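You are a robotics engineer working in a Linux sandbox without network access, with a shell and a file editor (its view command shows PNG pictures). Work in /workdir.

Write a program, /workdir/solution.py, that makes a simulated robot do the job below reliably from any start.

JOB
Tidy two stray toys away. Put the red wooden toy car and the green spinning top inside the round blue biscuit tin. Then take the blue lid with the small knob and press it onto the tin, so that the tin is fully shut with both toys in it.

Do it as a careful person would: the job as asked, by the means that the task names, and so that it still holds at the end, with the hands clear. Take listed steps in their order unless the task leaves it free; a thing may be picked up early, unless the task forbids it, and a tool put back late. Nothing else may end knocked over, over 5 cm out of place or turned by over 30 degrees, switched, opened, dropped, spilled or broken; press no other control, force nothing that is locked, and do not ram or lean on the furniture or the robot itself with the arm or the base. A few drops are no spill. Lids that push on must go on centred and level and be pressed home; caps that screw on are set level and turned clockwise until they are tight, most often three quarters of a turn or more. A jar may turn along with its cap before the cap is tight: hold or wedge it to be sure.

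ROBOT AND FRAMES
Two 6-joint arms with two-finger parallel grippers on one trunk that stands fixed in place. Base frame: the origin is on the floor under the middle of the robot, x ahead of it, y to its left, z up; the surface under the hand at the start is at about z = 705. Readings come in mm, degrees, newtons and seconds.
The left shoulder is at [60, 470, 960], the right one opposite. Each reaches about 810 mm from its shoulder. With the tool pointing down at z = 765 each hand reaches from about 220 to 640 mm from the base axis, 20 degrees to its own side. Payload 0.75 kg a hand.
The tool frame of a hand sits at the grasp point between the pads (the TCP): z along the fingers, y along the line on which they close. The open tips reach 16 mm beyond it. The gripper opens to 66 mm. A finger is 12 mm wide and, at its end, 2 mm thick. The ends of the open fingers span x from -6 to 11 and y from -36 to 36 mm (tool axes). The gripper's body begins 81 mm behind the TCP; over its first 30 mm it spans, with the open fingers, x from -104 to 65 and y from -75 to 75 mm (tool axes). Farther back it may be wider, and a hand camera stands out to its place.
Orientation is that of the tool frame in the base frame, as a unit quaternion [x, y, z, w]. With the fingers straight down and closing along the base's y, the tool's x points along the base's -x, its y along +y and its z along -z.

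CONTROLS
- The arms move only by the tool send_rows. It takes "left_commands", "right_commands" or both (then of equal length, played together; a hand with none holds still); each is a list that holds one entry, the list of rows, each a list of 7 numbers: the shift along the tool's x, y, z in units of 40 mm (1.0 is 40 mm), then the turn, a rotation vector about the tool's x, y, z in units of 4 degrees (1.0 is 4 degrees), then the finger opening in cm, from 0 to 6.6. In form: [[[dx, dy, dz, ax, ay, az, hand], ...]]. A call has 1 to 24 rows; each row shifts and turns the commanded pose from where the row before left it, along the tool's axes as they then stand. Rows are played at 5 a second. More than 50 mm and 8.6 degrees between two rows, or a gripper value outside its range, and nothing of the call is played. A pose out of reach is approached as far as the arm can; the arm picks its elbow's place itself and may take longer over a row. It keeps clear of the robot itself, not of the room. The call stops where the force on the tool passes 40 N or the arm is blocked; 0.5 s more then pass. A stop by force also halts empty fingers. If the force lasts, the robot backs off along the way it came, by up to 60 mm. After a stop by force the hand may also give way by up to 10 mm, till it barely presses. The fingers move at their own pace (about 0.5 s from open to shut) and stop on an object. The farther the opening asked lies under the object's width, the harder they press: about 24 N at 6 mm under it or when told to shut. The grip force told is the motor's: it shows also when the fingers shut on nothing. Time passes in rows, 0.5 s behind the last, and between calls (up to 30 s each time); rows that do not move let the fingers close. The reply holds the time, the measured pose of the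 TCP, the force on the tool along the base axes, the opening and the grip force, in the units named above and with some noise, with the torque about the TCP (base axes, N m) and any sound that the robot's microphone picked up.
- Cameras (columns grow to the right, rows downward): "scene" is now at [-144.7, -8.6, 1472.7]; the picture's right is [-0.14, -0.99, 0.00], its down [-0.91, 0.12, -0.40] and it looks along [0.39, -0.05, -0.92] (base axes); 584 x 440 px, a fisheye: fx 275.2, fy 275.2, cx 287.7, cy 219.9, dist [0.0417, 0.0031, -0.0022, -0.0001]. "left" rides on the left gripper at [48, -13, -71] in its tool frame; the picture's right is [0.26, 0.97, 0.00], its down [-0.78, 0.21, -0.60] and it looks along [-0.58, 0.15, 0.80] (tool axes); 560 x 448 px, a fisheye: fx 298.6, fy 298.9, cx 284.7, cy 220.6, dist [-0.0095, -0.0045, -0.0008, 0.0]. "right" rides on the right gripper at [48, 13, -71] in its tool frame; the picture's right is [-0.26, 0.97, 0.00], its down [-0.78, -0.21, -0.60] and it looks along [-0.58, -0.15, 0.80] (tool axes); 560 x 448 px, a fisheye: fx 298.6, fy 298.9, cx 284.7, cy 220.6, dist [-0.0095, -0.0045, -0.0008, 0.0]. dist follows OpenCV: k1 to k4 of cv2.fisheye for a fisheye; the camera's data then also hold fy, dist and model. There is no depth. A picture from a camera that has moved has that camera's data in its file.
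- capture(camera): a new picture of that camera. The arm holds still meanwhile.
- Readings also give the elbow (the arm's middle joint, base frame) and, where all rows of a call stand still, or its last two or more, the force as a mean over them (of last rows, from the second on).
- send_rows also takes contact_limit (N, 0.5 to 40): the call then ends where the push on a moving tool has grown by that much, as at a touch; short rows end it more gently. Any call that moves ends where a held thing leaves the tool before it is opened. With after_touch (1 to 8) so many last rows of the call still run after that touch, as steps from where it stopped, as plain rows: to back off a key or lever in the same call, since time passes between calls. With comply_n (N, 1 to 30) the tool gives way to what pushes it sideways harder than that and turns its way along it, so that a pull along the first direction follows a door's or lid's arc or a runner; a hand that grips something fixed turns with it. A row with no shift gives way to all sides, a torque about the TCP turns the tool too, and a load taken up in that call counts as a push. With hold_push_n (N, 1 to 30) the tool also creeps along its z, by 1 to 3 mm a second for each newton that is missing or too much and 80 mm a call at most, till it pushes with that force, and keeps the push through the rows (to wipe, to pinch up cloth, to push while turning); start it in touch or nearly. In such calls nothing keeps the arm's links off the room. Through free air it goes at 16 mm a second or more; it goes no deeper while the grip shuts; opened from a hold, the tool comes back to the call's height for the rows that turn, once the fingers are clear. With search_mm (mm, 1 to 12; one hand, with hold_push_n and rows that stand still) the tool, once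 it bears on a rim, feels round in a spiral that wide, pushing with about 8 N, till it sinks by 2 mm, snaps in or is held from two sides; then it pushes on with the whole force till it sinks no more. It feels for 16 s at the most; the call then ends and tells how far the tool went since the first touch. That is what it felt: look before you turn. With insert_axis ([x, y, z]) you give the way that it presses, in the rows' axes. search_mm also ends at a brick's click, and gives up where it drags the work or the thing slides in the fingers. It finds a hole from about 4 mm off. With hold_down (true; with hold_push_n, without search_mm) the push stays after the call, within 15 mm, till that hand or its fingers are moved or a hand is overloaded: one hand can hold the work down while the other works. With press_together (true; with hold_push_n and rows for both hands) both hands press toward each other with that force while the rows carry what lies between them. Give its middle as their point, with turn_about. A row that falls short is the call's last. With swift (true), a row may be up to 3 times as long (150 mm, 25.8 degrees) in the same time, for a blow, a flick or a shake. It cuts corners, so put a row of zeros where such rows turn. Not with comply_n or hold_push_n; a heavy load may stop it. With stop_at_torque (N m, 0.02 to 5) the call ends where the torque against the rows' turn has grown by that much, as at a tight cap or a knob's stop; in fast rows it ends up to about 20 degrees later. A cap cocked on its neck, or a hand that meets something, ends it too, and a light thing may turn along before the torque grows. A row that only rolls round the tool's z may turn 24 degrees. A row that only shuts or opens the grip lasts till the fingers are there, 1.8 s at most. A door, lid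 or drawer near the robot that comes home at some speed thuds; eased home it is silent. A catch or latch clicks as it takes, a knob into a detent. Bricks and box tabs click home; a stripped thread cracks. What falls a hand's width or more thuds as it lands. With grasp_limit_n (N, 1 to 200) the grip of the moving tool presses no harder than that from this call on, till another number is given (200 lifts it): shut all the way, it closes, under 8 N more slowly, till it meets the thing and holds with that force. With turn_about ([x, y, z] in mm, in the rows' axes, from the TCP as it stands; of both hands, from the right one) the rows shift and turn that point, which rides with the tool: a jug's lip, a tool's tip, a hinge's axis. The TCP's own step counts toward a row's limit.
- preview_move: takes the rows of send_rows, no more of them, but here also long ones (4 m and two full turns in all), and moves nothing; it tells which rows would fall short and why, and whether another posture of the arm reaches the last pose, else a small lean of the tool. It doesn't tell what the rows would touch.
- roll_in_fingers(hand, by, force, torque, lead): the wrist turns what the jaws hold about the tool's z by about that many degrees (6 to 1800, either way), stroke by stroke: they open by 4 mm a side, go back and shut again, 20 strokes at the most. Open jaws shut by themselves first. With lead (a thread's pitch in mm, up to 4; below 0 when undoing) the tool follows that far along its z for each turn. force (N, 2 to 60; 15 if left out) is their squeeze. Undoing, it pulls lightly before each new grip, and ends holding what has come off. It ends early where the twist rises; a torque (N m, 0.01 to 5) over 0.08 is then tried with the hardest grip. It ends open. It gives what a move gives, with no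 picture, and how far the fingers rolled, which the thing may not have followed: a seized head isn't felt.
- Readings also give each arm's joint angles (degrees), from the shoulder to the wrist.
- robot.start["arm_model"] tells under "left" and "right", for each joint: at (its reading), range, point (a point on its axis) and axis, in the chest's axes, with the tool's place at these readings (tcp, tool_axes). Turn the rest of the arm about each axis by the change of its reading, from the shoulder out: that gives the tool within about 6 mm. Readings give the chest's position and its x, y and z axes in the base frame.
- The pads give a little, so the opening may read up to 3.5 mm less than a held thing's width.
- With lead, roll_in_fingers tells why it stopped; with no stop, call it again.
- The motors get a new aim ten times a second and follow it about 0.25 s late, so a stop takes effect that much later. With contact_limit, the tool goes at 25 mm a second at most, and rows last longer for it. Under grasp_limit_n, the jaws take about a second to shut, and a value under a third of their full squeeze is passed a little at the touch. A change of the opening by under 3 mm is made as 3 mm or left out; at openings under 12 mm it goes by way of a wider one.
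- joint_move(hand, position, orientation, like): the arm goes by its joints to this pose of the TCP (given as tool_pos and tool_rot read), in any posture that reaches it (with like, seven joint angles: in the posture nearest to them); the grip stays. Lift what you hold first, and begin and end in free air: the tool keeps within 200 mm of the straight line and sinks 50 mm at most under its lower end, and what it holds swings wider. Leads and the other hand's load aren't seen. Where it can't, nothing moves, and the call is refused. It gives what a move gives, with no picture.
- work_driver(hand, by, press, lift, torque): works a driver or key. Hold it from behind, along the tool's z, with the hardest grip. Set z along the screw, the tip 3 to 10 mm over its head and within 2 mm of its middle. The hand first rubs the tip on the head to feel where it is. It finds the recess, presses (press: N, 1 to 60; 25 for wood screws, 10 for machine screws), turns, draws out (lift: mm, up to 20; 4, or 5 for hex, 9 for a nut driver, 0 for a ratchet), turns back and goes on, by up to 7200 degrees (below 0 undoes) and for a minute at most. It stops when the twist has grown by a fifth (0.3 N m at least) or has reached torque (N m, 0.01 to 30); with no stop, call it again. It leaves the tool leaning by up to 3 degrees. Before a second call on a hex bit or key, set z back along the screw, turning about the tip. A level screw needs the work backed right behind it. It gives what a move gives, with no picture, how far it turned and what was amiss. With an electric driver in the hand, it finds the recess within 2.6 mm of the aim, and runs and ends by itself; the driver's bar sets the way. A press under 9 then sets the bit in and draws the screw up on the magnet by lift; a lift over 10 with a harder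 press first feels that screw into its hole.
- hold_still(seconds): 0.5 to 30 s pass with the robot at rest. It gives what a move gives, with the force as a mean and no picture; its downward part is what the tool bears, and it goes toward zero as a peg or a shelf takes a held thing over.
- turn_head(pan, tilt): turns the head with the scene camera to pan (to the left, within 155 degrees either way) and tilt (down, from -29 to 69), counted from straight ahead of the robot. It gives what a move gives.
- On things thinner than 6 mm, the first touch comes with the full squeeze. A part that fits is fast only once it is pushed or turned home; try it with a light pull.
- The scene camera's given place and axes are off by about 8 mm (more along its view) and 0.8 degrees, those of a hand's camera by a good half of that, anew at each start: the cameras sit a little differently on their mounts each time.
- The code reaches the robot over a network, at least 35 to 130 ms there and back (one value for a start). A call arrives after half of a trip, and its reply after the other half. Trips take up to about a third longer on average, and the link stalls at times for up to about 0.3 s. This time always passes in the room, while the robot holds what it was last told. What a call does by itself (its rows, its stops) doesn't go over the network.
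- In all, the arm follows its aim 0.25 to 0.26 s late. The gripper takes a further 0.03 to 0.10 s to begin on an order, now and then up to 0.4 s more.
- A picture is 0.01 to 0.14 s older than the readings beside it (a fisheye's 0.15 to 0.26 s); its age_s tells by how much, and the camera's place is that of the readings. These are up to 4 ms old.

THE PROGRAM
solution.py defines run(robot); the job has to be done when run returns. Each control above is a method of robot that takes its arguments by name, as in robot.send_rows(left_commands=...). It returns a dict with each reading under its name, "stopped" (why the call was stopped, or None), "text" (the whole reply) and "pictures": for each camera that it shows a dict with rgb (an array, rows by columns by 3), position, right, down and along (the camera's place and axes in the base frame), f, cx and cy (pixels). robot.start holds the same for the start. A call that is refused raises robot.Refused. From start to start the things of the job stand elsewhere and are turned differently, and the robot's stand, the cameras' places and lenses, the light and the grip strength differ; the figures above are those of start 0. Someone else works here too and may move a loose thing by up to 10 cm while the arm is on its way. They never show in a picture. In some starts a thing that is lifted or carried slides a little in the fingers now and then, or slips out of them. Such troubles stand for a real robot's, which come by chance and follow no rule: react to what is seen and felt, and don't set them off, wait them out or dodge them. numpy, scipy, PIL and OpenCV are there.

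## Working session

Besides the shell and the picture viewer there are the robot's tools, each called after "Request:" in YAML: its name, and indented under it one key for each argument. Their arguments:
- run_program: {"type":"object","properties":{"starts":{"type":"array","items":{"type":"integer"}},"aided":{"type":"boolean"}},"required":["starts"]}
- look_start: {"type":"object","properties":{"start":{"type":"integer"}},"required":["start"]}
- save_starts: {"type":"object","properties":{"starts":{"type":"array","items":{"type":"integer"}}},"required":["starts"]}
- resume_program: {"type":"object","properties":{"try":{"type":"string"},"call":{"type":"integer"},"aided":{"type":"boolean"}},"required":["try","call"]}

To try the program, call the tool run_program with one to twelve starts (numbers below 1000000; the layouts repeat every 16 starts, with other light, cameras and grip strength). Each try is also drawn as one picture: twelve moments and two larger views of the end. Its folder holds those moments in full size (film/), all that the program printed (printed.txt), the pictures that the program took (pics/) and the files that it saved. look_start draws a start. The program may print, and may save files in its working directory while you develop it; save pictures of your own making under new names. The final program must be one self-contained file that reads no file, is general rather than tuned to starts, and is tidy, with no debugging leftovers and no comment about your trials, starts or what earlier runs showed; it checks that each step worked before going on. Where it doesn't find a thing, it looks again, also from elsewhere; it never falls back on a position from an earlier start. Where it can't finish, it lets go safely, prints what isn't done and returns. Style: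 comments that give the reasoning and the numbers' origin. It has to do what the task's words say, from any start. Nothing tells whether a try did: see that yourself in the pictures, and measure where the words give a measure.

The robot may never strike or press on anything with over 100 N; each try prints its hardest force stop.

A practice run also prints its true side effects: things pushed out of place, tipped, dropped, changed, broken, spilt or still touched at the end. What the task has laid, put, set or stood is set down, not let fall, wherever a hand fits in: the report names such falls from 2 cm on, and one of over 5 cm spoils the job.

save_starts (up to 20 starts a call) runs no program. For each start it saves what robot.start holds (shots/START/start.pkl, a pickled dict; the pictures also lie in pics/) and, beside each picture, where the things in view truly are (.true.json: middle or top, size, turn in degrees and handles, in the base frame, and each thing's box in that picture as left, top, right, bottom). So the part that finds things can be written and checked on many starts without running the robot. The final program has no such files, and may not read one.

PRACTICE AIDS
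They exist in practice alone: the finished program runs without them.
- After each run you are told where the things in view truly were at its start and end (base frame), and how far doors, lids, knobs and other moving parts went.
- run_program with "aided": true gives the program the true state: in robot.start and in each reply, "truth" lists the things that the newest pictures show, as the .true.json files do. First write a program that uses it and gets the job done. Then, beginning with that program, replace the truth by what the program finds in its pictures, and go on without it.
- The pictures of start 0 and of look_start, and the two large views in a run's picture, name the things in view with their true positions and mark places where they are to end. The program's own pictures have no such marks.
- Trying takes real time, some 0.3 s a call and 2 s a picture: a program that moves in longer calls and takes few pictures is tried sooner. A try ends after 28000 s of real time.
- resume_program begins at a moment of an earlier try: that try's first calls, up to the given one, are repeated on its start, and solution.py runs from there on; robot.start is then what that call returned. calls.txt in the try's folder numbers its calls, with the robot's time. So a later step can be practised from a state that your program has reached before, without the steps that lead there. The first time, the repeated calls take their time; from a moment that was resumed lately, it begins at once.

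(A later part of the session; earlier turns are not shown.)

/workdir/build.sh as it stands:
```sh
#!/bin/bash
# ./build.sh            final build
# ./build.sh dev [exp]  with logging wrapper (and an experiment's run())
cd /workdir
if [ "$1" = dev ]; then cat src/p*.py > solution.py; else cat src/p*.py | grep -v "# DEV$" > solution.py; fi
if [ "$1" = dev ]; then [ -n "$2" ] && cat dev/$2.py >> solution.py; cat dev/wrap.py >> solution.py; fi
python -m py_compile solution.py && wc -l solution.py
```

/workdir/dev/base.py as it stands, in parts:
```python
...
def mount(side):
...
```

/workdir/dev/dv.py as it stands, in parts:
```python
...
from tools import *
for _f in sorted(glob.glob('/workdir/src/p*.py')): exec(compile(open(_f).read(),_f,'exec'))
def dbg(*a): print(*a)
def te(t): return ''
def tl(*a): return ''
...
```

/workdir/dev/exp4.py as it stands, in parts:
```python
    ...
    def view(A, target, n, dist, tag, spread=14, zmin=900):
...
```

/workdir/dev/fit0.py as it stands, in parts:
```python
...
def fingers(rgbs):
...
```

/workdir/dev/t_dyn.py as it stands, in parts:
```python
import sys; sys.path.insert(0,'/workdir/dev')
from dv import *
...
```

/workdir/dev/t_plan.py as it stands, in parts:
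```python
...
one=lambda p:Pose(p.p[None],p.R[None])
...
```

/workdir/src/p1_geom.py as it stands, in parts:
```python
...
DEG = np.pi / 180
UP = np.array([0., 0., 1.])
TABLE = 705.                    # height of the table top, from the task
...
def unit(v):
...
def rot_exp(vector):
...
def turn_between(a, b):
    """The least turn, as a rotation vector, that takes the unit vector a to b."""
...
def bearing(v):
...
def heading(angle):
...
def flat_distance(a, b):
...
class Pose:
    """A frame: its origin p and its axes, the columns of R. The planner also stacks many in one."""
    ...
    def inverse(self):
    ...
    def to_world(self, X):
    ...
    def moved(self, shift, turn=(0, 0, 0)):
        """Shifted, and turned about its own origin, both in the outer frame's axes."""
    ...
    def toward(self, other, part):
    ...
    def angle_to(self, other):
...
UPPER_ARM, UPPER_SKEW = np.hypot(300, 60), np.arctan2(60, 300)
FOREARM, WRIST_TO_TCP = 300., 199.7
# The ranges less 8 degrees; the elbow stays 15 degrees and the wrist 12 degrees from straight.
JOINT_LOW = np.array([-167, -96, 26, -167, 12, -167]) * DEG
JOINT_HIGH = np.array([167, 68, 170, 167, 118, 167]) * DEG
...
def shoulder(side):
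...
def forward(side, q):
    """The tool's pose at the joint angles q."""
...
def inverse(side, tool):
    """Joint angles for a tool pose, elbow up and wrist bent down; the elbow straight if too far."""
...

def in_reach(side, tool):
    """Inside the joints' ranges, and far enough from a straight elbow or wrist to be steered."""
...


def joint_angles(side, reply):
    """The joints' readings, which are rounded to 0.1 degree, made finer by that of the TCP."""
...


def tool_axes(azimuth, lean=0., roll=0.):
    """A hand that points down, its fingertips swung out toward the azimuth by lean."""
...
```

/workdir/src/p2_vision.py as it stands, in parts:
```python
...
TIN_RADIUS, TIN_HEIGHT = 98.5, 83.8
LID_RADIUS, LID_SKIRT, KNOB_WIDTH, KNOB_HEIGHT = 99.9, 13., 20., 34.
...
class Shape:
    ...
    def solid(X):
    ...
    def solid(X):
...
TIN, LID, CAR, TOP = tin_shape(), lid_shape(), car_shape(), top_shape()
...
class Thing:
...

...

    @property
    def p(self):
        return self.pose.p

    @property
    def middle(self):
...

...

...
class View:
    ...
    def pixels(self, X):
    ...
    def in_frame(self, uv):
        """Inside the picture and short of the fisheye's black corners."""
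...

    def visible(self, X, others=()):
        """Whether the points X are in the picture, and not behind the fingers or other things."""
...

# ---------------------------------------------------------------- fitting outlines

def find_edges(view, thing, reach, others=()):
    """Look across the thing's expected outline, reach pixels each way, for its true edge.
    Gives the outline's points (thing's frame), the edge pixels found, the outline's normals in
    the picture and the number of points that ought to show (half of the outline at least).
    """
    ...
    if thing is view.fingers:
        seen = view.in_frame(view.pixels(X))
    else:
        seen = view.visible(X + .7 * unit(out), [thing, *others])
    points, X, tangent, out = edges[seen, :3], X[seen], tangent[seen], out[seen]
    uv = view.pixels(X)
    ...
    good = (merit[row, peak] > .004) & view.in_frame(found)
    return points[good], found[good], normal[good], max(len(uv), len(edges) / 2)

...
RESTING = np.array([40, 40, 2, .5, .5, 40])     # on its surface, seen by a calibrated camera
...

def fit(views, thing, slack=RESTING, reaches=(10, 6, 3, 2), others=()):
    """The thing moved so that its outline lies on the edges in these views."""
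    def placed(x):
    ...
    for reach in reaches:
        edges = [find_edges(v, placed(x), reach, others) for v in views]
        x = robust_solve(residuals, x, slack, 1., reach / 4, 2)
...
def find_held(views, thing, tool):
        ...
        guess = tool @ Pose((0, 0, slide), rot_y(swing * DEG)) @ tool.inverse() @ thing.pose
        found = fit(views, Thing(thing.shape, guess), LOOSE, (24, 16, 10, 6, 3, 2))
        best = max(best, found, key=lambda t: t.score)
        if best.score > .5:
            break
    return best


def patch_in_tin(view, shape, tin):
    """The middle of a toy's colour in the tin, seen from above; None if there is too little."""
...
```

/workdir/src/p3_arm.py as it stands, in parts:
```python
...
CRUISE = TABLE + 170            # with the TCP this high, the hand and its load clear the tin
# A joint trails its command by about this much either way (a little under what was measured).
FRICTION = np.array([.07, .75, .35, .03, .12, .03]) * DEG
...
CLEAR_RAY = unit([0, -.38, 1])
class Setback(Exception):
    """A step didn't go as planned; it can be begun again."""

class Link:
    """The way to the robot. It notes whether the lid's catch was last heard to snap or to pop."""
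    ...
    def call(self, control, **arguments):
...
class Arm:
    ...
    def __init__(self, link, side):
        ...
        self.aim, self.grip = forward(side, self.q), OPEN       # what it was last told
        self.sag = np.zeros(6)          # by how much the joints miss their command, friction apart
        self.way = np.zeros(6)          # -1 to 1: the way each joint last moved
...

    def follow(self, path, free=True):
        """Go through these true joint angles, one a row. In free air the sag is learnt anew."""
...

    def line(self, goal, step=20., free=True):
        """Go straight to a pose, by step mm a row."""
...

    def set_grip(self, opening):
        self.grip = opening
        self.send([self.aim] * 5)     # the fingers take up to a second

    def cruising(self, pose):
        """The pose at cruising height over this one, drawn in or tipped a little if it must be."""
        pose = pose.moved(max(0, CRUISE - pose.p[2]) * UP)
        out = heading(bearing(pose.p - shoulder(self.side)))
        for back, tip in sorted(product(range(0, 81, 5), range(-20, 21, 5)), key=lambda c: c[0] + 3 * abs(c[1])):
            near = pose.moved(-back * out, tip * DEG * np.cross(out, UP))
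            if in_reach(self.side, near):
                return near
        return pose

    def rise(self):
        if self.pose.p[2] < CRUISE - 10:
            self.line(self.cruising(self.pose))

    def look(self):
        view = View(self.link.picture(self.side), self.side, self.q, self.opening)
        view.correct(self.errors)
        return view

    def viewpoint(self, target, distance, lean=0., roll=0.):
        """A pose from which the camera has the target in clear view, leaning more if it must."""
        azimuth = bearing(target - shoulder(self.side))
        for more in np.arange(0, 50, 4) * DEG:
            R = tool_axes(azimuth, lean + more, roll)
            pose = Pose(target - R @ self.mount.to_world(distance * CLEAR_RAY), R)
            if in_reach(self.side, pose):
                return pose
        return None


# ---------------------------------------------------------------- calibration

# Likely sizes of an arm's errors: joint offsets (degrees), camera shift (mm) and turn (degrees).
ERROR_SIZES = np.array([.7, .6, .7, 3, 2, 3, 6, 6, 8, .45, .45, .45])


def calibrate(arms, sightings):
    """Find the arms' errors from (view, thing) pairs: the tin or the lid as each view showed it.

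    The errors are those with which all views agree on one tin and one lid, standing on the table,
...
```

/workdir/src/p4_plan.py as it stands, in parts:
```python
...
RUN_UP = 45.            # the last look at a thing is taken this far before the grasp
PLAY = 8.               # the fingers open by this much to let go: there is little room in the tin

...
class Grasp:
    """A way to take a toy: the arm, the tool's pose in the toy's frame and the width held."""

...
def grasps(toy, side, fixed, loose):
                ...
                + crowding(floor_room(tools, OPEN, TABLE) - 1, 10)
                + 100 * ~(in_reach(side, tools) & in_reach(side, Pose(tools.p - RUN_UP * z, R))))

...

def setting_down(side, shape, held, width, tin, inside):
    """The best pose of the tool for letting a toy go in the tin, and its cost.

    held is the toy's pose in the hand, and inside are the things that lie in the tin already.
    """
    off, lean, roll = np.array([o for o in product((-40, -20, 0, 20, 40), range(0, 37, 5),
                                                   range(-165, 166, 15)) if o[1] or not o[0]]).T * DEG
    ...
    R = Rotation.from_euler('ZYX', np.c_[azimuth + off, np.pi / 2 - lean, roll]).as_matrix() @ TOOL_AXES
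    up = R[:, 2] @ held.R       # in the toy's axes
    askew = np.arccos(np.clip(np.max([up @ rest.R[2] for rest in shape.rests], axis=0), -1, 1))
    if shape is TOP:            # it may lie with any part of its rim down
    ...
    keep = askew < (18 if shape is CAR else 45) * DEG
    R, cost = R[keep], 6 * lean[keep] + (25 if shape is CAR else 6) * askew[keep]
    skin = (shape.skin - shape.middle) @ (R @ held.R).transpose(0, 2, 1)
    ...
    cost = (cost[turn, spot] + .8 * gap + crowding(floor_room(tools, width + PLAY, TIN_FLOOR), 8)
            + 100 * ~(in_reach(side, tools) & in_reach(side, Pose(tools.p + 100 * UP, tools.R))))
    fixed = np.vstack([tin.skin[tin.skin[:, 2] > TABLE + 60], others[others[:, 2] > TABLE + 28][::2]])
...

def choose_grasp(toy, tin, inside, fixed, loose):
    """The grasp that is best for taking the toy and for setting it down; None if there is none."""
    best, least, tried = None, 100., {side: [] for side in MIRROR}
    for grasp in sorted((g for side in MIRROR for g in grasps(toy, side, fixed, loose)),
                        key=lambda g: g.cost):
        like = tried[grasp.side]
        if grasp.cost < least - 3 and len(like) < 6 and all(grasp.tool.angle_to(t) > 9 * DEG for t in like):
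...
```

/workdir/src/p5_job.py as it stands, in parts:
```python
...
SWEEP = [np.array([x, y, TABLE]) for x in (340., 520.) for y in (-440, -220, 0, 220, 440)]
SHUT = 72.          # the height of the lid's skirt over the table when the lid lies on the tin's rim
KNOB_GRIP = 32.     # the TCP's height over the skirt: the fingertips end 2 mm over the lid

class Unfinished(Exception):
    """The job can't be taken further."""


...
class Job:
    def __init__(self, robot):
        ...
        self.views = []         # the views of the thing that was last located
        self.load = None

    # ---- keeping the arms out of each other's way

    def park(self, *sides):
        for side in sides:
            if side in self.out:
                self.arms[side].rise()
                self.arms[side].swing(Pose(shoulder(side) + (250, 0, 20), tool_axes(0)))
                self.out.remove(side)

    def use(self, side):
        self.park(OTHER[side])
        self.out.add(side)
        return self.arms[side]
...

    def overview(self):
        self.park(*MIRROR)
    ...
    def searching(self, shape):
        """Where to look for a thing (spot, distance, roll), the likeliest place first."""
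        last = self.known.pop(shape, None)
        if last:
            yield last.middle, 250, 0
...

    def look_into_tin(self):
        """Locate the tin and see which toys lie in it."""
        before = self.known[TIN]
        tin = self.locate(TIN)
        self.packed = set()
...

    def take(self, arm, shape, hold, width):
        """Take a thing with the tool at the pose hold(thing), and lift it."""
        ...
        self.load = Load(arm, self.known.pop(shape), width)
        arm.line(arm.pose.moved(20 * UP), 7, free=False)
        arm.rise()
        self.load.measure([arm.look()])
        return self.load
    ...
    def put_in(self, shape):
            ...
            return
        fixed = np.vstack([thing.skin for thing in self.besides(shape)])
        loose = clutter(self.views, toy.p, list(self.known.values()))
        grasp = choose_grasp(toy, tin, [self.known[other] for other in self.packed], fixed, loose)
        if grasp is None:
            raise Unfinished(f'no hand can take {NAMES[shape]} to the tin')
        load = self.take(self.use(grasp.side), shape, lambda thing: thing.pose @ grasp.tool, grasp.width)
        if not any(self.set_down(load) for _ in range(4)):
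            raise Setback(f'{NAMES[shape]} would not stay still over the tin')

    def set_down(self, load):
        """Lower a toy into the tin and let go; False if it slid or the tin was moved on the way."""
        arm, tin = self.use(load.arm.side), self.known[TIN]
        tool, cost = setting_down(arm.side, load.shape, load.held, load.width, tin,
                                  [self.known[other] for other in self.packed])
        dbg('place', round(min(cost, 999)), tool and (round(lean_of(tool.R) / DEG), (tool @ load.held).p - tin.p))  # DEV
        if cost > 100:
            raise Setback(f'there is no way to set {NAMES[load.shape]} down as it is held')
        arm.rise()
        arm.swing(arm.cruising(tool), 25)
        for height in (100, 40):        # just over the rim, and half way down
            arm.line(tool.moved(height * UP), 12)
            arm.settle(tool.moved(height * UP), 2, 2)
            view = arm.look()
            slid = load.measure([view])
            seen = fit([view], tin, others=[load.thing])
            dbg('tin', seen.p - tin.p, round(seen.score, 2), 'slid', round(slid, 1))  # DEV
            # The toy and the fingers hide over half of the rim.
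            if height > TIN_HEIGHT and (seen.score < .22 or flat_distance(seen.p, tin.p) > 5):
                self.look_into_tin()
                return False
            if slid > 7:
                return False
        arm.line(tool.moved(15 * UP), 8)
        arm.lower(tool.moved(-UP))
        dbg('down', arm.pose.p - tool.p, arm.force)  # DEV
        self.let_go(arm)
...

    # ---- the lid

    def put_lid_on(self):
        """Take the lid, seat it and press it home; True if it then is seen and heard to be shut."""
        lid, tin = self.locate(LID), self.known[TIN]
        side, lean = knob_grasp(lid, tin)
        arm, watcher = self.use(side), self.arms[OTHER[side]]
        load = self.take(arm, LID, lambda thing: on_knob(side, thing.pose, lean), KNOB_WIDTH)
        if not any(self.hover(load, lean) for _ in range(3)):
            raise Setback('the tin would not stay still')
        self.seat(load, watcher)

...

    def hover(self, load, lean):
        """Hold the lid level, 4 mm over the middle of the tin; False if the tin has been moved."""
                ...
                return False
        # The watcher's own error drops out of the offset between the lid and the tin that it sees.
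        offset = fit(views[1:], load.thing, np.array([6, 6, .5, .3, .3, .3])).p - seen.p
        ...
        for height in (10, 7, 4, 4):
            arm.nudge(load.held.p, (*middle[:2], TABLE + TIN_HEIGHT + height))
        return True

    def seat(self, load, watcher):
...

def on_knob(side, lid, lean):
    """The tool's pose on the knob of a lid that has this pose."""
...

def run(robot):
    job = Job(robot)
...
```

View /workdir/view/a.png

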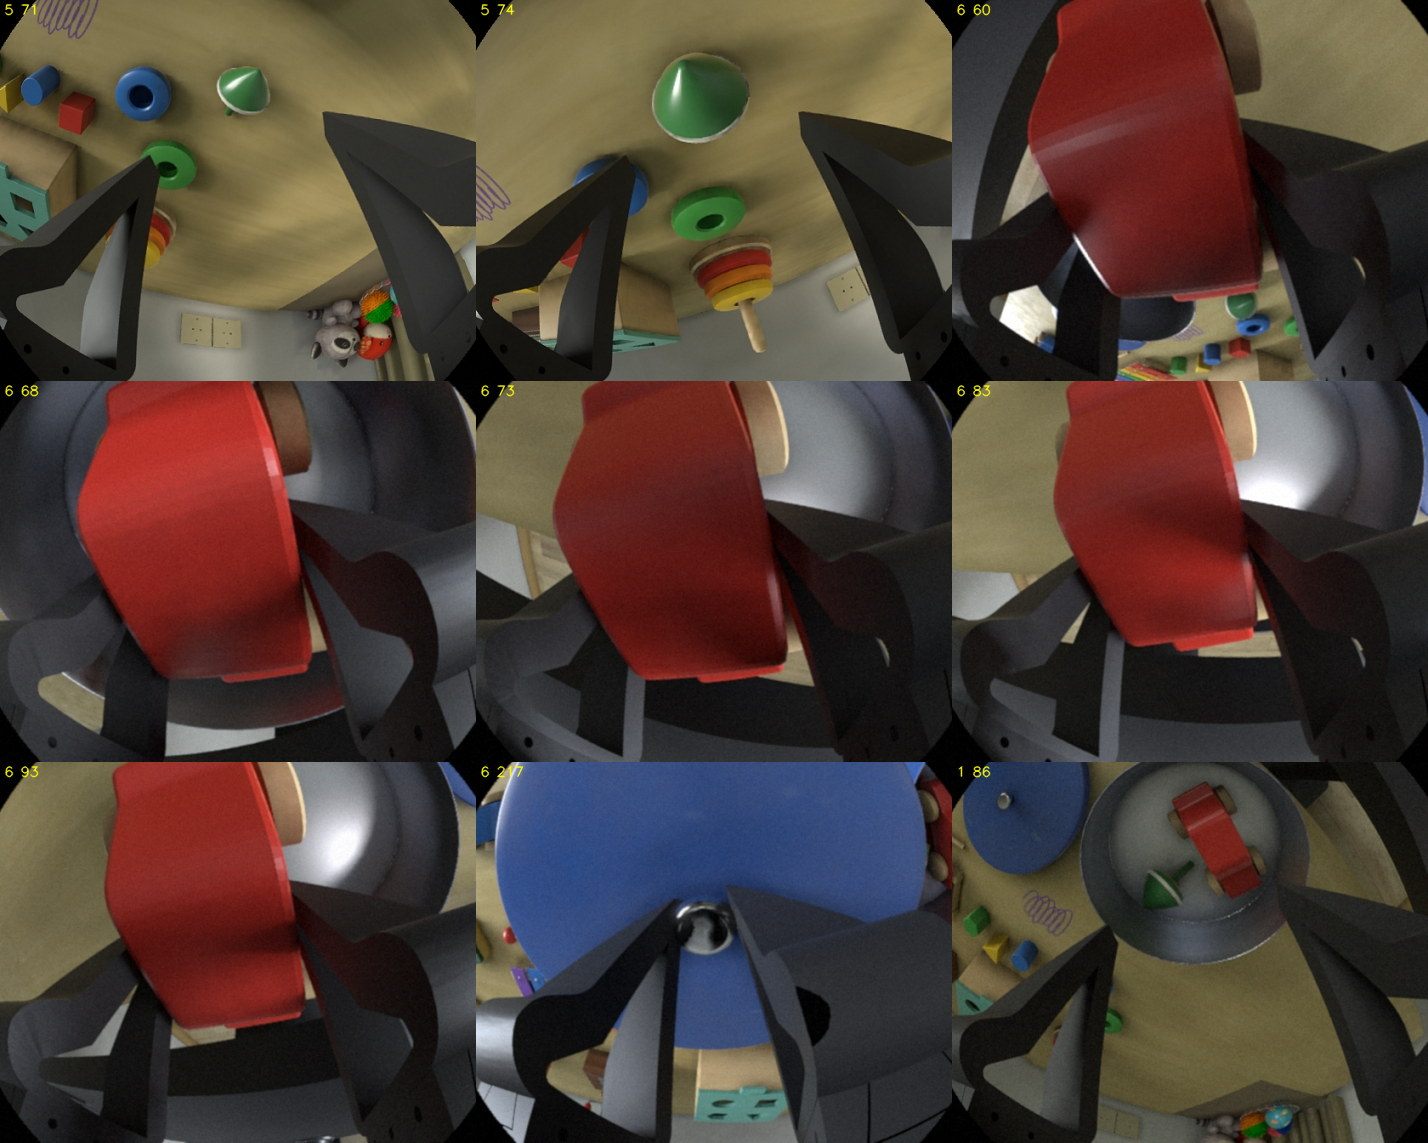

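```bash
cd /workdir && cat > dev/ed.py <<'EOF'
def sub(path, old, new):
    path='/workdir/src/'+{1:'p1_geom.py',2:'p2_vision.py',3:'p3_arm.py',4:'p4_plan.py',5:'p5_job.py'}.get(path,path)
    s=open(path).read(); assert s.count(old)==1, (path, s.count(old), old); open(path,'w').write(s.replace(old,new))
def between(path, start, end, new):
    path='/workdir/src/'+{1:'p1_geom.py',2:'p2_vision.py',3:'p3_arm.py',4:'p4_plan.py',5:'p5_job.py'}.get(path,path)
    s=open(path).read(); assert s.count(start)==1, (path, s.count(start), start); a=s.index(start); b=s.index(end,a) if end else len(s); open(path,'w').write(s[:a]+new+s[b:])
EOF
cp -r src /tmp/src_012
python - <<'EOF'
import sys; sys.path.insert(0,'/workdir/dev')
from ed import *
between(1,'def in_reach(side, tool):','def joint_angles','''def strain(side, tool):
    """The cost of a pose: 100 out of reach, and up to 18 as the elbow nears straight.

    Within 45 degrees of straight the tool comes to rest twice as far off, and the joints' friction
    alone can read as the 40 N at which the robot stops.
    """
    q = inverse(side, tool)
    out_of_reach = ((q < JOINT_LOW) | (q > JOINT_HIGH)).any(-1)
    return 100 * out_of_reach + .02 * np.maximum(0, 45 - (q[..., 2] - UPPER_SKEW) / DEG) ** 2


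''')
sub(1,'# The ranges less 8 degrees; the elbow stays 15 degrees and the wrist 12 degrees from straight.','# The ranges less a margin; the elbow stays 15 degrees and the wrist 12 degrees from straight.')

# ---- vision
between(2,'    def visible(self, X, others=()):','# ---------------------------------------------------------------- fitting','''    def behind(self, X, thing):
        back = unit(self.camera.p - X)[:, None]
        return thing.solid(X[:, None] + back * np.arange(8, 260, 4.)[:, None]).any(1)

    def visible(self, X, others=()):
        """Whether the points X are in the picture, and not behind the fingers or other things."""
        seen = self.in_frame(self.pixels(X))
        for thing in others:
            seen &= ~self.behind(X, thing)
        if self.fingers:
            near = unit(X - self.camera.p)[:, None] * np.arange(15, 130, 3.)[:, None]
            seen &= ~self.fingers.solid(self.camera.p + near).any(1)
        return seen


''')
sub(2,'def find_edges(view, thing, reach, others=()):','def find_edges(view, thing, reach, others=(), least=.5):')
sub(2,'that ought to show (half of the outline at least).','that ought to show (this least part of the outline).')
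sub(2,'''        seen = view.in_frame(view.pixels(X))
    else:
        seen = view.visible(X + .7 * unit(out), [thing, *others])
''','''        bare = seen = view.in_frame(view.pixels(X))
    else:
        bare = ~view.behind(X + .7 * unit(out), thing)
        seen = bare & view.visible(X, others)
''')
sub(2,'max(len(uv), len(edges) / 2)','max(len(uv), least * bare.sum(), 1)')
sub(2,'def fit(views, thing, slack=RESTING, reaches=(10, 6, 3, 2), others=()):','def fit(views, thing, slack=RESTING, reaches=(10, 6, 3, 2), others=(), least=.5):')
sub(2,'find_edges(v, placed(x), reach, others) for v','find_edges(v, placed(x), reach, others, least) for v')
sub(2,'LOOSE, (24, 16, 10, 6, 3, 2))','LOOSE, (24, 16, 10, 6, 3, 2), least=.25)')
sub(2,'''        if best.score > .5:
            break
    return best


def patch''','''        if best.score > .6:
            break
    return best


def patch''')

# ---- arm
between(3,'# A joint trails its command','LEVER =','''# Measured in degrees: how far each joint droops under the arm's weight (see weight), and how far
# it trails its command, unloaded and loaded. The last two are a tenth low, so as not to overshoot.
DROOP = np.array([0, 1.85, .33, 0, 0, 0]) * DEG
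FRICTION = np.array([.14, .7, .17, .08, .17, .12]) * DEG
LOADED_FRICTION = np.array([0, .45, .18, 0, 0, 0]) * DEG
''')
sub(3,'''class Link:''','''def weight(q):
    """The moments of the arm's weight about its joints, about 1 when it is stretched out level."""
    forearm = np.sin(q[1] + q[2])
    return np.array([0, .68 * np.sin(q[1] + UPPER_SKEW) + .37 * forearm, forearm, 0, 0, 0])


class Link:''')
sub(3,"self.sag = np.zeros(6)          # by how much the joints miss their command, friction apart","self.bias = np.zeros(6)         # what droop and friction don't explain of a joint's miss")
between(3,'    def follow(self, path, free=True):','    def line(self','''    def anchor(self):
        """Rows are steps from the last command, known only roughly at the start or after a stop.

        A joint move to where the arm is anyway makes it exact.
        """
        self.read(self.link.call(
            'joint_move', hand=self.side, position=self.aim.p.tolist(),
            orientation=Rotation.from_matrix(self.aim.R).as_quat().tolist(),
            like=np.insert(self.q / DEG, 2, 0).tolist()))
        self.bias, self.way = np.zeros(6), np.zeros(6)

    def lead(self, q):
        """How far the command must lead the joints, given the way that they move."""
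        return (FRICTION + LOADED_FRICTION * abs(weight(q))) * self.way - DROOP * weight(q)

    def follow(self, path, free=True, tries=3):
        """Go through these true joint angles, one a row. In free air the bias is learnt anew."""
        readings = np.array(path) - self.errors[:6] * DEG
        q, aims = self.q, [self.aim]
        for wanted in readings:
            self.way, q = np.clip(self.way + (wanted - q) / (.05 * DEG), -1, 1), wanted
            last, aim = aims[-1], forward(self.side, wanted + self.bias + self.lead(wanted))
            # A row may be 50 mm and 8.6 degrees at most.
            count = int(max(np.linalg.norm(aim.p - last.p) / 49, last.angle_to(aim) / (8.5 * DEG))) + 1
            aims += [last.toward(aim, (k + 1) / count) for k in range(count)]
        try:
            self.send(aims[1:] + aims[-1:])
        except Setback as stop:
            # A stretched arm's force reading is mostly friction (see strain): it goes on.
            if tries == 1 or 'force' not in str(stop) or self.q[2] - UPPER_SKEW > 45 * DEG:
                raise
            self.follow(path[np.linalg.norm(readings - self.q, axis=1).argmin():], free, tries - 1)
            return
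        if free:
            self.bias = np.clip(inverse(self.side, self.aim) - self.q - self.lead(self.q), -3 * DEG, 3 * DEG)

''')
between(3,'    def set_grip(self, opening):','    def look(self):','''    def set_grip(self, opening):
        """Work the fingers, which takes up to a second, with the arm pushing on nothing."""
        self.grip, self.way = opening, np.zeros(6)
        self.follow([self.q + self.errors[:6] * DEG] * 4, free=False)

    def cruising(self, pose):
        """The pose at cruising height over this one, drawn in or tipped to spare the elbow."""
        pose = pose.moved(max(0, CRUISE - pose.p[2]) * UP)
        out = heading(bearing(pose.p - shoulder(self.side)))
        back, tip = np.array(list(product(range(0, 81, 5), range(-20, 21, 5)))).T[..., None]
        near = Pose(pose.p - back * out,
                    Rotation.from_rotvec(tip * DEG * np.cross(out, UP)).as_matrix() @ pose.R)
        best = (strain(self.side, near) + (back + 3 * abs(tip))[:, 0] / 20).argmin()
        return Pose(near.p[best], near.R[best])

    def rise(self):
        """Go straight up until hand and load are over the tin's rim, then on to cruising height."""
        pose = self.pose
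        clear = pose.moved((TABLE + TIN_HEIGHT + 50 - pose.p[2]) * UP)
        if pose.p[2] < clear.p[2] - 10 and strain(self.side, clear) < 100:
            self.line(clear)
        if self.pose.p[2] < CRUISE - 10:
            self.line(self.cruising(self.pose))

''')
between(3,'        azimuth = bearing(target - shoulder(self.side))','# ---------------------------------------------------------------- calibration','''        azimuth = bearing(target - shoulder(self.side))
        R = np.array([tool_axes(azimuth, lean + more, roll) for more in np.arange(0, 50, 4) * DEG])
        poses = Pose(target - R @ self.mount.to_world(distance * CLEAR_RAY), R)
        costs = strain(self.side, poses) + .3 * np.arange(len(R))
        best = costs.argmin()
        return Pose(poses.p[best], R[best]) if costs[best] < 100 else None

    def waiting(self, target=None):
        """A pose out of the other arm's way, from which the camera sees the target."""
        p = shoulder(self.side) + (250, 40 * MIRROR[self.side], 30)
        if target is None:
            return Pose(p, tool_axes(0))
        # The camera is some 70 mm over the TCP, and CLEAR_RAY leans 16 degrees more than the tool.
        sight = unit(target - p - 70 * UP)
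        return Pose(p, tool_axes(bearing(sight), np.arccos(-sight[2]) - 16 * DEG))


''')

# ---- planner
sub(4,'''                + 100 * ~(in_reach(side, tools) & in_reach(side, Pose(tools.p - RUN_UP * z, R))))''',
'''                + np.maximum(strain(side, tools), strain(side, Pose(tools.p - RUN_UP * z, R))))''')
sub(4,'''            + 100 * ~(in_reach(side, tools) & in_reach(side, Pose(tools.p + 100 * UP, tools.R))))''',
'''            + (strain(side, tools) + strain(side, Pose(tools.p + 100 * UP, tools.R))) / 1.5)
    cost[(strain(side, tools) >= 100) | (strain(side, Pose(tools.p + 100 * UP, tools.R)) >= 100)] = np.inf
    if like:
        cost += .3 * flat_distance(tools.p, like.p) + 100 * (flat_distance(tools.p, like.p) > 20)''')
sub(4,'''            + (strain(side, tools) + strain(side, Pose(tools.p + 100 * UP, tools.R))) / 1.5)
    cost[(strain(side, tools) >= 100) | (strain(side, Pose(tools.p + 100 * UP, tools.R)) >= 100)] = np.inf
''','''            + np.maximum(strain(side, tools), strain(side, Pose(tools.p + 100 * UP, tools.R))))
''')
sub(4,'def setting_down(side, shape, held, width, tin, inside):','def setting_down(side, shape, held, width, tin, inside, like=None):')
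sub(4,'''    held is the toy's pose in the hand, and inside are the things that lie in the tin already.
''','''    held is the toy's pose in the hand, and inside are the things that lie in the tin already.
    With like, an earlier choice, the tool is turned as it is there and stays close to it.
''')
sub(4,'''    up = R[:, 2] @ held.R       # in the toy's axes
''','''    R = like.R[None] if like else R
    up = R[:, 2] @ held.R       # in the toy's axes
''')
sub(4,'''    R, cost = R[keep], 6 * lean[keep] + (25''','''    if not keep.any():
        return None, np.inf
    R, cost = R[keep], 6 * lean_of(R[keep]) + (25''')
sub(4,'''def choose_grasp(toy, tin, inside, fixed, loose):
    """The grasp that is best for taking the toy and for setting it down; None if there is none."""
    best, least, tried = None, 100., {side: [] for side in MIRROR}
    for grasp in sorted((g for side in MIRROR for g in grasps(toy, side, fixed, loose)),
                        key=lambda g: g.cost):
''','''def toy_grasp(toy, tin, inside, fixed, loose, failed):
    """The grasp that is best for taking the toy and for setting it down; None if there is none.

    Grasps like those that have failed count as worse, so that a second try is another one.
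    """
    found = [grasp for side in MIRROR for grasp in grasps(toy, side, fixed, loose)]
    for grasp, other in product(found, failed):
        grasp.cost += 4 * (grasp.side == other.side and grasp.tool.angle_to(other.tool) < 20 * DEG)
    best, least, tried = None, 100., {side: [] for side in MIRROR}
    for grasp in sorted(found, key=lambda g: g.cost):
''')
open('/workdir/src/p4_plan.py','a').write('''

def lid_grasp(lid, tin):
    """The grasp on the knob with which one arm best reaches the lid and the tin; None if none does."""
    found = []
    for side, lean in product(MIRROR, np.arange(0, 41, 5) * DEG):
        # A lean lowers a corner of the fingertips by 4 mm a radian.
        tool = Pose((KNOB_GRIP + 4 * lean) * UP, tool_axes(bearing(lid.p - shoulder(side)), lean))
        tool = Pose(lid.p, rot_exp(turn_between(UP, lid.pose.R[:, 2]))) @ tool
        held = tool.inverse() @ lid.pose
        poses = (tool, *(lid_over(side, held, tin, height) for height in (SHUT, SHUT + 50)))
        cost = 12 * lean + max(strain(side, pose) for pose in poses)
        found.append(Grasp(side, held.inverse(), KNOB_WIDTH, cost))
    return min((grasp for grasp in found if grasp.cost < 100), key=lambda g: g.cost, default=None)


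def lid_over(side, held, tin, height):
    """The tool's pose that holds the lid level over the tin, its skirt at this height."""
    R = tool_axes(bearing(tin.p - shoulder(side)))
    R = rot_exp(turn_between(R @ held.R[:, 2], UP)) @ R
    return Pose((*tin.p[:2], TABLE + height) - R @ held.p, R)
''')
sub(4,'''PLAY = 8. ''','''SHUT = 72.              # the height of the lid's skirt over the table when it lies on the tin's rim
KNOB_GRIP = 33.5        # the TCP's height over the skirt: the fingertips end 4 mm over the lid
PLAY = 8. ''')
sub(4,"A way to take a toy: the arm, the tool's pose in the toy's frame and the width held.","A way to take a thing: the arm, the tool's pose in the thing's frame and the width held.")

# ---- job
between(5,"SHUT = 72.","\n\nclass Unfinished","")
between(5,'def on_knob(','def run(robot)','')
sub(5,'''        self.load = None

    # ---- keeping''','''        self.load = None
        self.failed = {shape: [] for shape in NAMES}    # the grasps that have come to nothing

    # ---- keeping''')
between(5,'    def park(self, *sides):','    def use(','''    def park(self, *sides):
        """A free hand waits with its camera on the tin, a loaded one upright."""
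        for side in self.out.intersection(sides):
            arm, tin = self.arms[side], self.known.get(TIN)
            arm.rise()
            arm.swing(arm.waiting(tin.middle if tin and arm.grip else None))
            arm.anchor()
            self.out.remove(side)

''')
sub(5,"for side in self.out.intersection(sides):","for side in sorted(self.out.intersection(sides)):")
sub(5,"last = self.known.pop(shape, None)\n","last = self.known.get(shape)\n")
sub(5,'''        before = self.known[TIN]
        tin = self.locate(TIN)''','''        tin = self.locate(TIN)''')
between(5,'    def take(self, arm, shape, hold, width):','        arm.line(arm.pose.moved(20 * UP), 7, free=False)\n        arm.rise()\n        self.load.measure','''    def approach(self, shape, plan):
        """Bring a hand before a thing, and measure that once more; plan(thing) gives the grasp."""
        for _ in range(3):
            thing = self.known[shape]
            grasp = plan(thing)
            if grasp is None:
                raise Unfinished(f'no hand can take {NAMES[shape]} to the tin')
            arm, before = self.use(grasp.side), thing.pose @ grasp.tool @ Pose((0, 0, -RUN_UP))
            arm.rise()
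            arm.swing(arm.cruising(before))
            arm.line(before)
            again = self.follow(arm.look(), thing)
            dbg('last look', round(grasp.cost), again and (again.p - thing.p, round(again.pose.angle_to(thing.pose) / DEG), round(again.score, 2)))  # DEV
            self.known[shape] = again or thing
            if not again or flat_distance(again.p, thing.p) > 25:
                self.failed[shape] += [] if again else [grasp]
                raise Setback(f'{NAMES[shape]} is not where it was')
            if flat_distance(again.p, thing.p) < 6 and again.pose.angle_to(thing.pose) < 10 * DEG:
                break
        return grasp

    def take(self, shape, plan):
        """Take a thing and lift it."""
        grasp = self.approach(shape, plan)
        self.failed[shape].append(grasp)        # until it has been set down
        arm, tool = self.arms[grasp.side], self.known[shape].pose @ grasp.tool
        for short in (30, 10):
            arm.line(tool @ Pose((0, 0, -short)), 6)
            arm.settle(tool @ Pose((0, 0, -short)), 2, 3)
        arm.line(tool, 3)
        arm.settle(tool, 3.5, 1)
        arm.set_grip(0)
        dbg('gripped', arm.side, arm.opening, arm.pose.p - tool.p, 'lean', round(lean_of(tool.R) / DEG), 'bend', round((arm.q[2] - UPPER_SKEW) / DEG))  # DEV
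        if abs(arm.opening - grasp.width) > 7:
            raise Setback(f'the fingers missed {NAMES[shape]}')
        self.load = Load(arm, self.known.pop(shape), grasp.width)
''')
between(5,'        fixed = np.vstack([thing.skin for thing in self.besides(shape)])','    # ---- the lid','''        fixed = np.vstack([thing.skin for thing in self.besides(shape)])
        loose = clutter(self.views, toy.p, list(self.known.values()))
        load = self.take(shape, lambda thing: toy_grasp(thing, tin, self.inside, fixed, loose,
                                                        self.failed[shape]))
        if not any(self.set_down(load) for _ in range(3)):
            raise Setback(f'{NAMES[shape]} could not be lowered into the tin')

    def set_down(self, load):
        """Lower a toy into the tin and let go; False if it has to be brought over the tin anew."""
        arm, tin = self.use(load.arm.side), self.known[TIN]
        tool, cost = setting_down(arm.side, load.shape, load.held, load.width, tin, self.inside)
        dbg('place', round(min(cost, 999)), tool and (round(lean_of(tool.R) / DEG), (tool @ load.held).p - tin.p, 'bend', round((inverse(arm.side, tool)[2] - UPPER_SKEW) / DEG)))  # DEV
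        if cost > 100:
            raise Setback(f'there is no way to set {NAMES[load.shape]} down as it is held')
        arm.rise()
        arm.swing(arm.cruising(tool), 25)
        for height in (105, 45):        # just over the rim, and half way down
            arm.line(tool.moved(height * UP), 12)
            arm.settle(tool.moved(height * UP), 3, 2)
            if not self.watch_tin(self.arms[OTHER[arm.side]].look()):
                arm.rise()
                self.look_into_tin()
                return False
            if load.measure([arm.look()]) > 4:
                tool, cost = setting_down(arm.side, load.shape, load.held, load.width, tin, self.inside, tool)
                dbg('slid', round(min(cost, 999)))  # DEV
                if cost > 60:
                    return False
        arm.line(tool.moved(15 * UP), 8)
        arm.lower(tool.moved(-UP))
        dbg('down', arm.pose.p - tool.p, arm.force)  # DEV
        self.let_go(arm)
        return True

''')
sub(5,'''    def look_into_tin(self):''','''    def watch_tin(self, view):
        """The tin as the free hand sees it while the other one is over it; None if it has gone."""
        tin = self.known[TIN]
        seen = fit([view], tin, others=[self.load.thing, *self.besides(TIN)])
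        dbg('watch', seen.p - tin.p, round(seen.score, 2), te(seen))  # DEV
        return seen if seen.score > .4 and flat_distance(seen.p, tin.p) < 8 else None

    def look_into_tin(self):''')
sub(5,'''    def overview(self):''','''    @property
    def inside(self):
        return [self.known[toy] for toy in (CAR, TOP) if toy in self.packed]

    def overview(self):''')
between(5,'        lid, tin = self.locate(LID), self.known[TIN]','        self.seat(load, watcher)','''        self.locate(LID)
        load = self.take(LID, lambda lid: lid_grasp(lid, self.known[TIN]))
        arm, watcher = load.arm, self.arms[OTHER[load.arm.side]]
        if not any(self.hover(load, watcher) for _ in range(3)):
            raise Setback('the tin would not stay still')
''')
between(5,'    def hover(self, load, lean):','        # The watcher\'s own error','''    def hover(self, load, watcher):
        """Hold the lid level, 4 mm over the middle of the tin; False if the tin has been moved."""
        arm, tin = self.use(load.arm.side), self.known[TIN]
        if strain(arm.side, lid_over(arm.side, load.held, tin, SHUT)) >= 100:
            raise Setback('the tin is out of reach')
        arm.swing(arm.cruising(lid_over(arm.side, load.held, tin, SHUT)), 25)
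        self.out.add(watcher.side)
        watcher.swing(watcher.viewpoint(tin.middle, 350, 28 * DEG) or watcher.waiting(tin.middle))
        for gap in (35, 14):
            tool = lid_over(arm.side, load.held, tin, TIN_HEIGHT + gap)
            arm.line(tool, 8)
            arm.settle(tool, 2, 3)
            views = [arm.look(), watcher.look()]
            load.measure(views)
            seen = self.watch_tin(views[1])
            if not seen:
                self.locate(TIN)
                return False
''')
sub(5,'''            arm.nudge(load.held.p, (*middle[:2], TABLE + TIN_HEIGHT + height))
''','''            arm.nudge(load.held.p, (*middle[:2], TABLE + TIN_HEIGHT + height))
        watcher.look(); dbg('hover', load.thing.p - middle, tl())  # DEV
''')
EOF
grep -n in_reach src/*.py dev/t_plan.py; cat dev/t_plan.py; ./build.sh dev
```

```text
from dv import *
import time
one=lambda p:Pose(p.p[None],p.R[None])
def show(toy,tin,inside,fixed):
    t0=time.time(); g=choose_grasp(toy,tin,inside,fixed,np.zeros((0,3)))
    if g is None: return f'NONE {[len(grasps(toy,k,fixed,np.zeros((0,3)))) for k in MIRROR]}',None
    tool=toy.pose@g.tool; p,c=setting_down(g.side,toy.shape,g.tool.inverse(),g.width,tin,inside); put=Thing(toy.shape,p@g.tool.inverse())
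    fx=np.vstack([tin.skin]+[i.skin for i in inside])
    return f'{g.side[0]} c{g.cost:.0f} ln{lean_of(tool.R)/DEG:.0f} rm{hand_room(one(tool),OPEN,fixed)[0]:.0f} z{tool.p[2]-TABLE:.0f} > c{c:.0f} ln{lean_of(p.R)/DEG:.0f} rm{hand_room(one(p),g.width+PLAY,fx)[0]:.0f} off{flat_distance(put.p,tin.p):.0f} gap{put.skin[:,2].min()-TIN_FLOOR:.0f} {time.time()-t0:.0f}s',put
if __name__=='__main__':
  for s in map(int,sys.argv[1:]):
    V,T=startviews(s); tin,lid,car,top=(truething(T,n) for n in ('biscuit tin','lid','toy car','spinning top'))
    a,put=show(car,tin,[],np.vstack([tin.skin,lid.skin,top.skin]))
    b,_=show(top,tin,[put] if put else [],np.vstack([tin.skin,lid.skin]))
    print(s,int(flat_distance(tin.p,shoulder('left'))),a,'| top',*(int(flat_distance(top.p,shoulder(k))) for k in MIRROR),'y',int(tr(T,'spinning top')['yaw']),'w',int(flat_distance(top.p,tin.p)-98),b,flush=True)
1610 solution.py
```

```bash
cd /workdir; wc -l src/*.py; cat build.sh; ls runs | tail -5
```

```text
  173 src/p1_geom.py
  497 src/p2_vision.py
  258 src/p3_arm.py
  213 src/p4_plan.py
  414 src/p5_job.py
 1555 total
#!/bin/bash
# ./build.sh            final build
# ./build.sh dev [exp]  with logging wrapper (and an experiment's run())
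cd /workdir
if [ "$1" = dev ]; then cat src/p*.py > solution.py; else cat src/p*.py | grep -v "# DEV$" > solution.py; fi
if [ "$1" = dev ]; then [ -n "$2" ] && cat dev/$2.py >> solution.py; cat dev/wrap.py >> solution.py; fi
python -m py_compile solution.py && wc -l solution.py
012_start1
012_start4
012_start5
012_start6
013_start6
```

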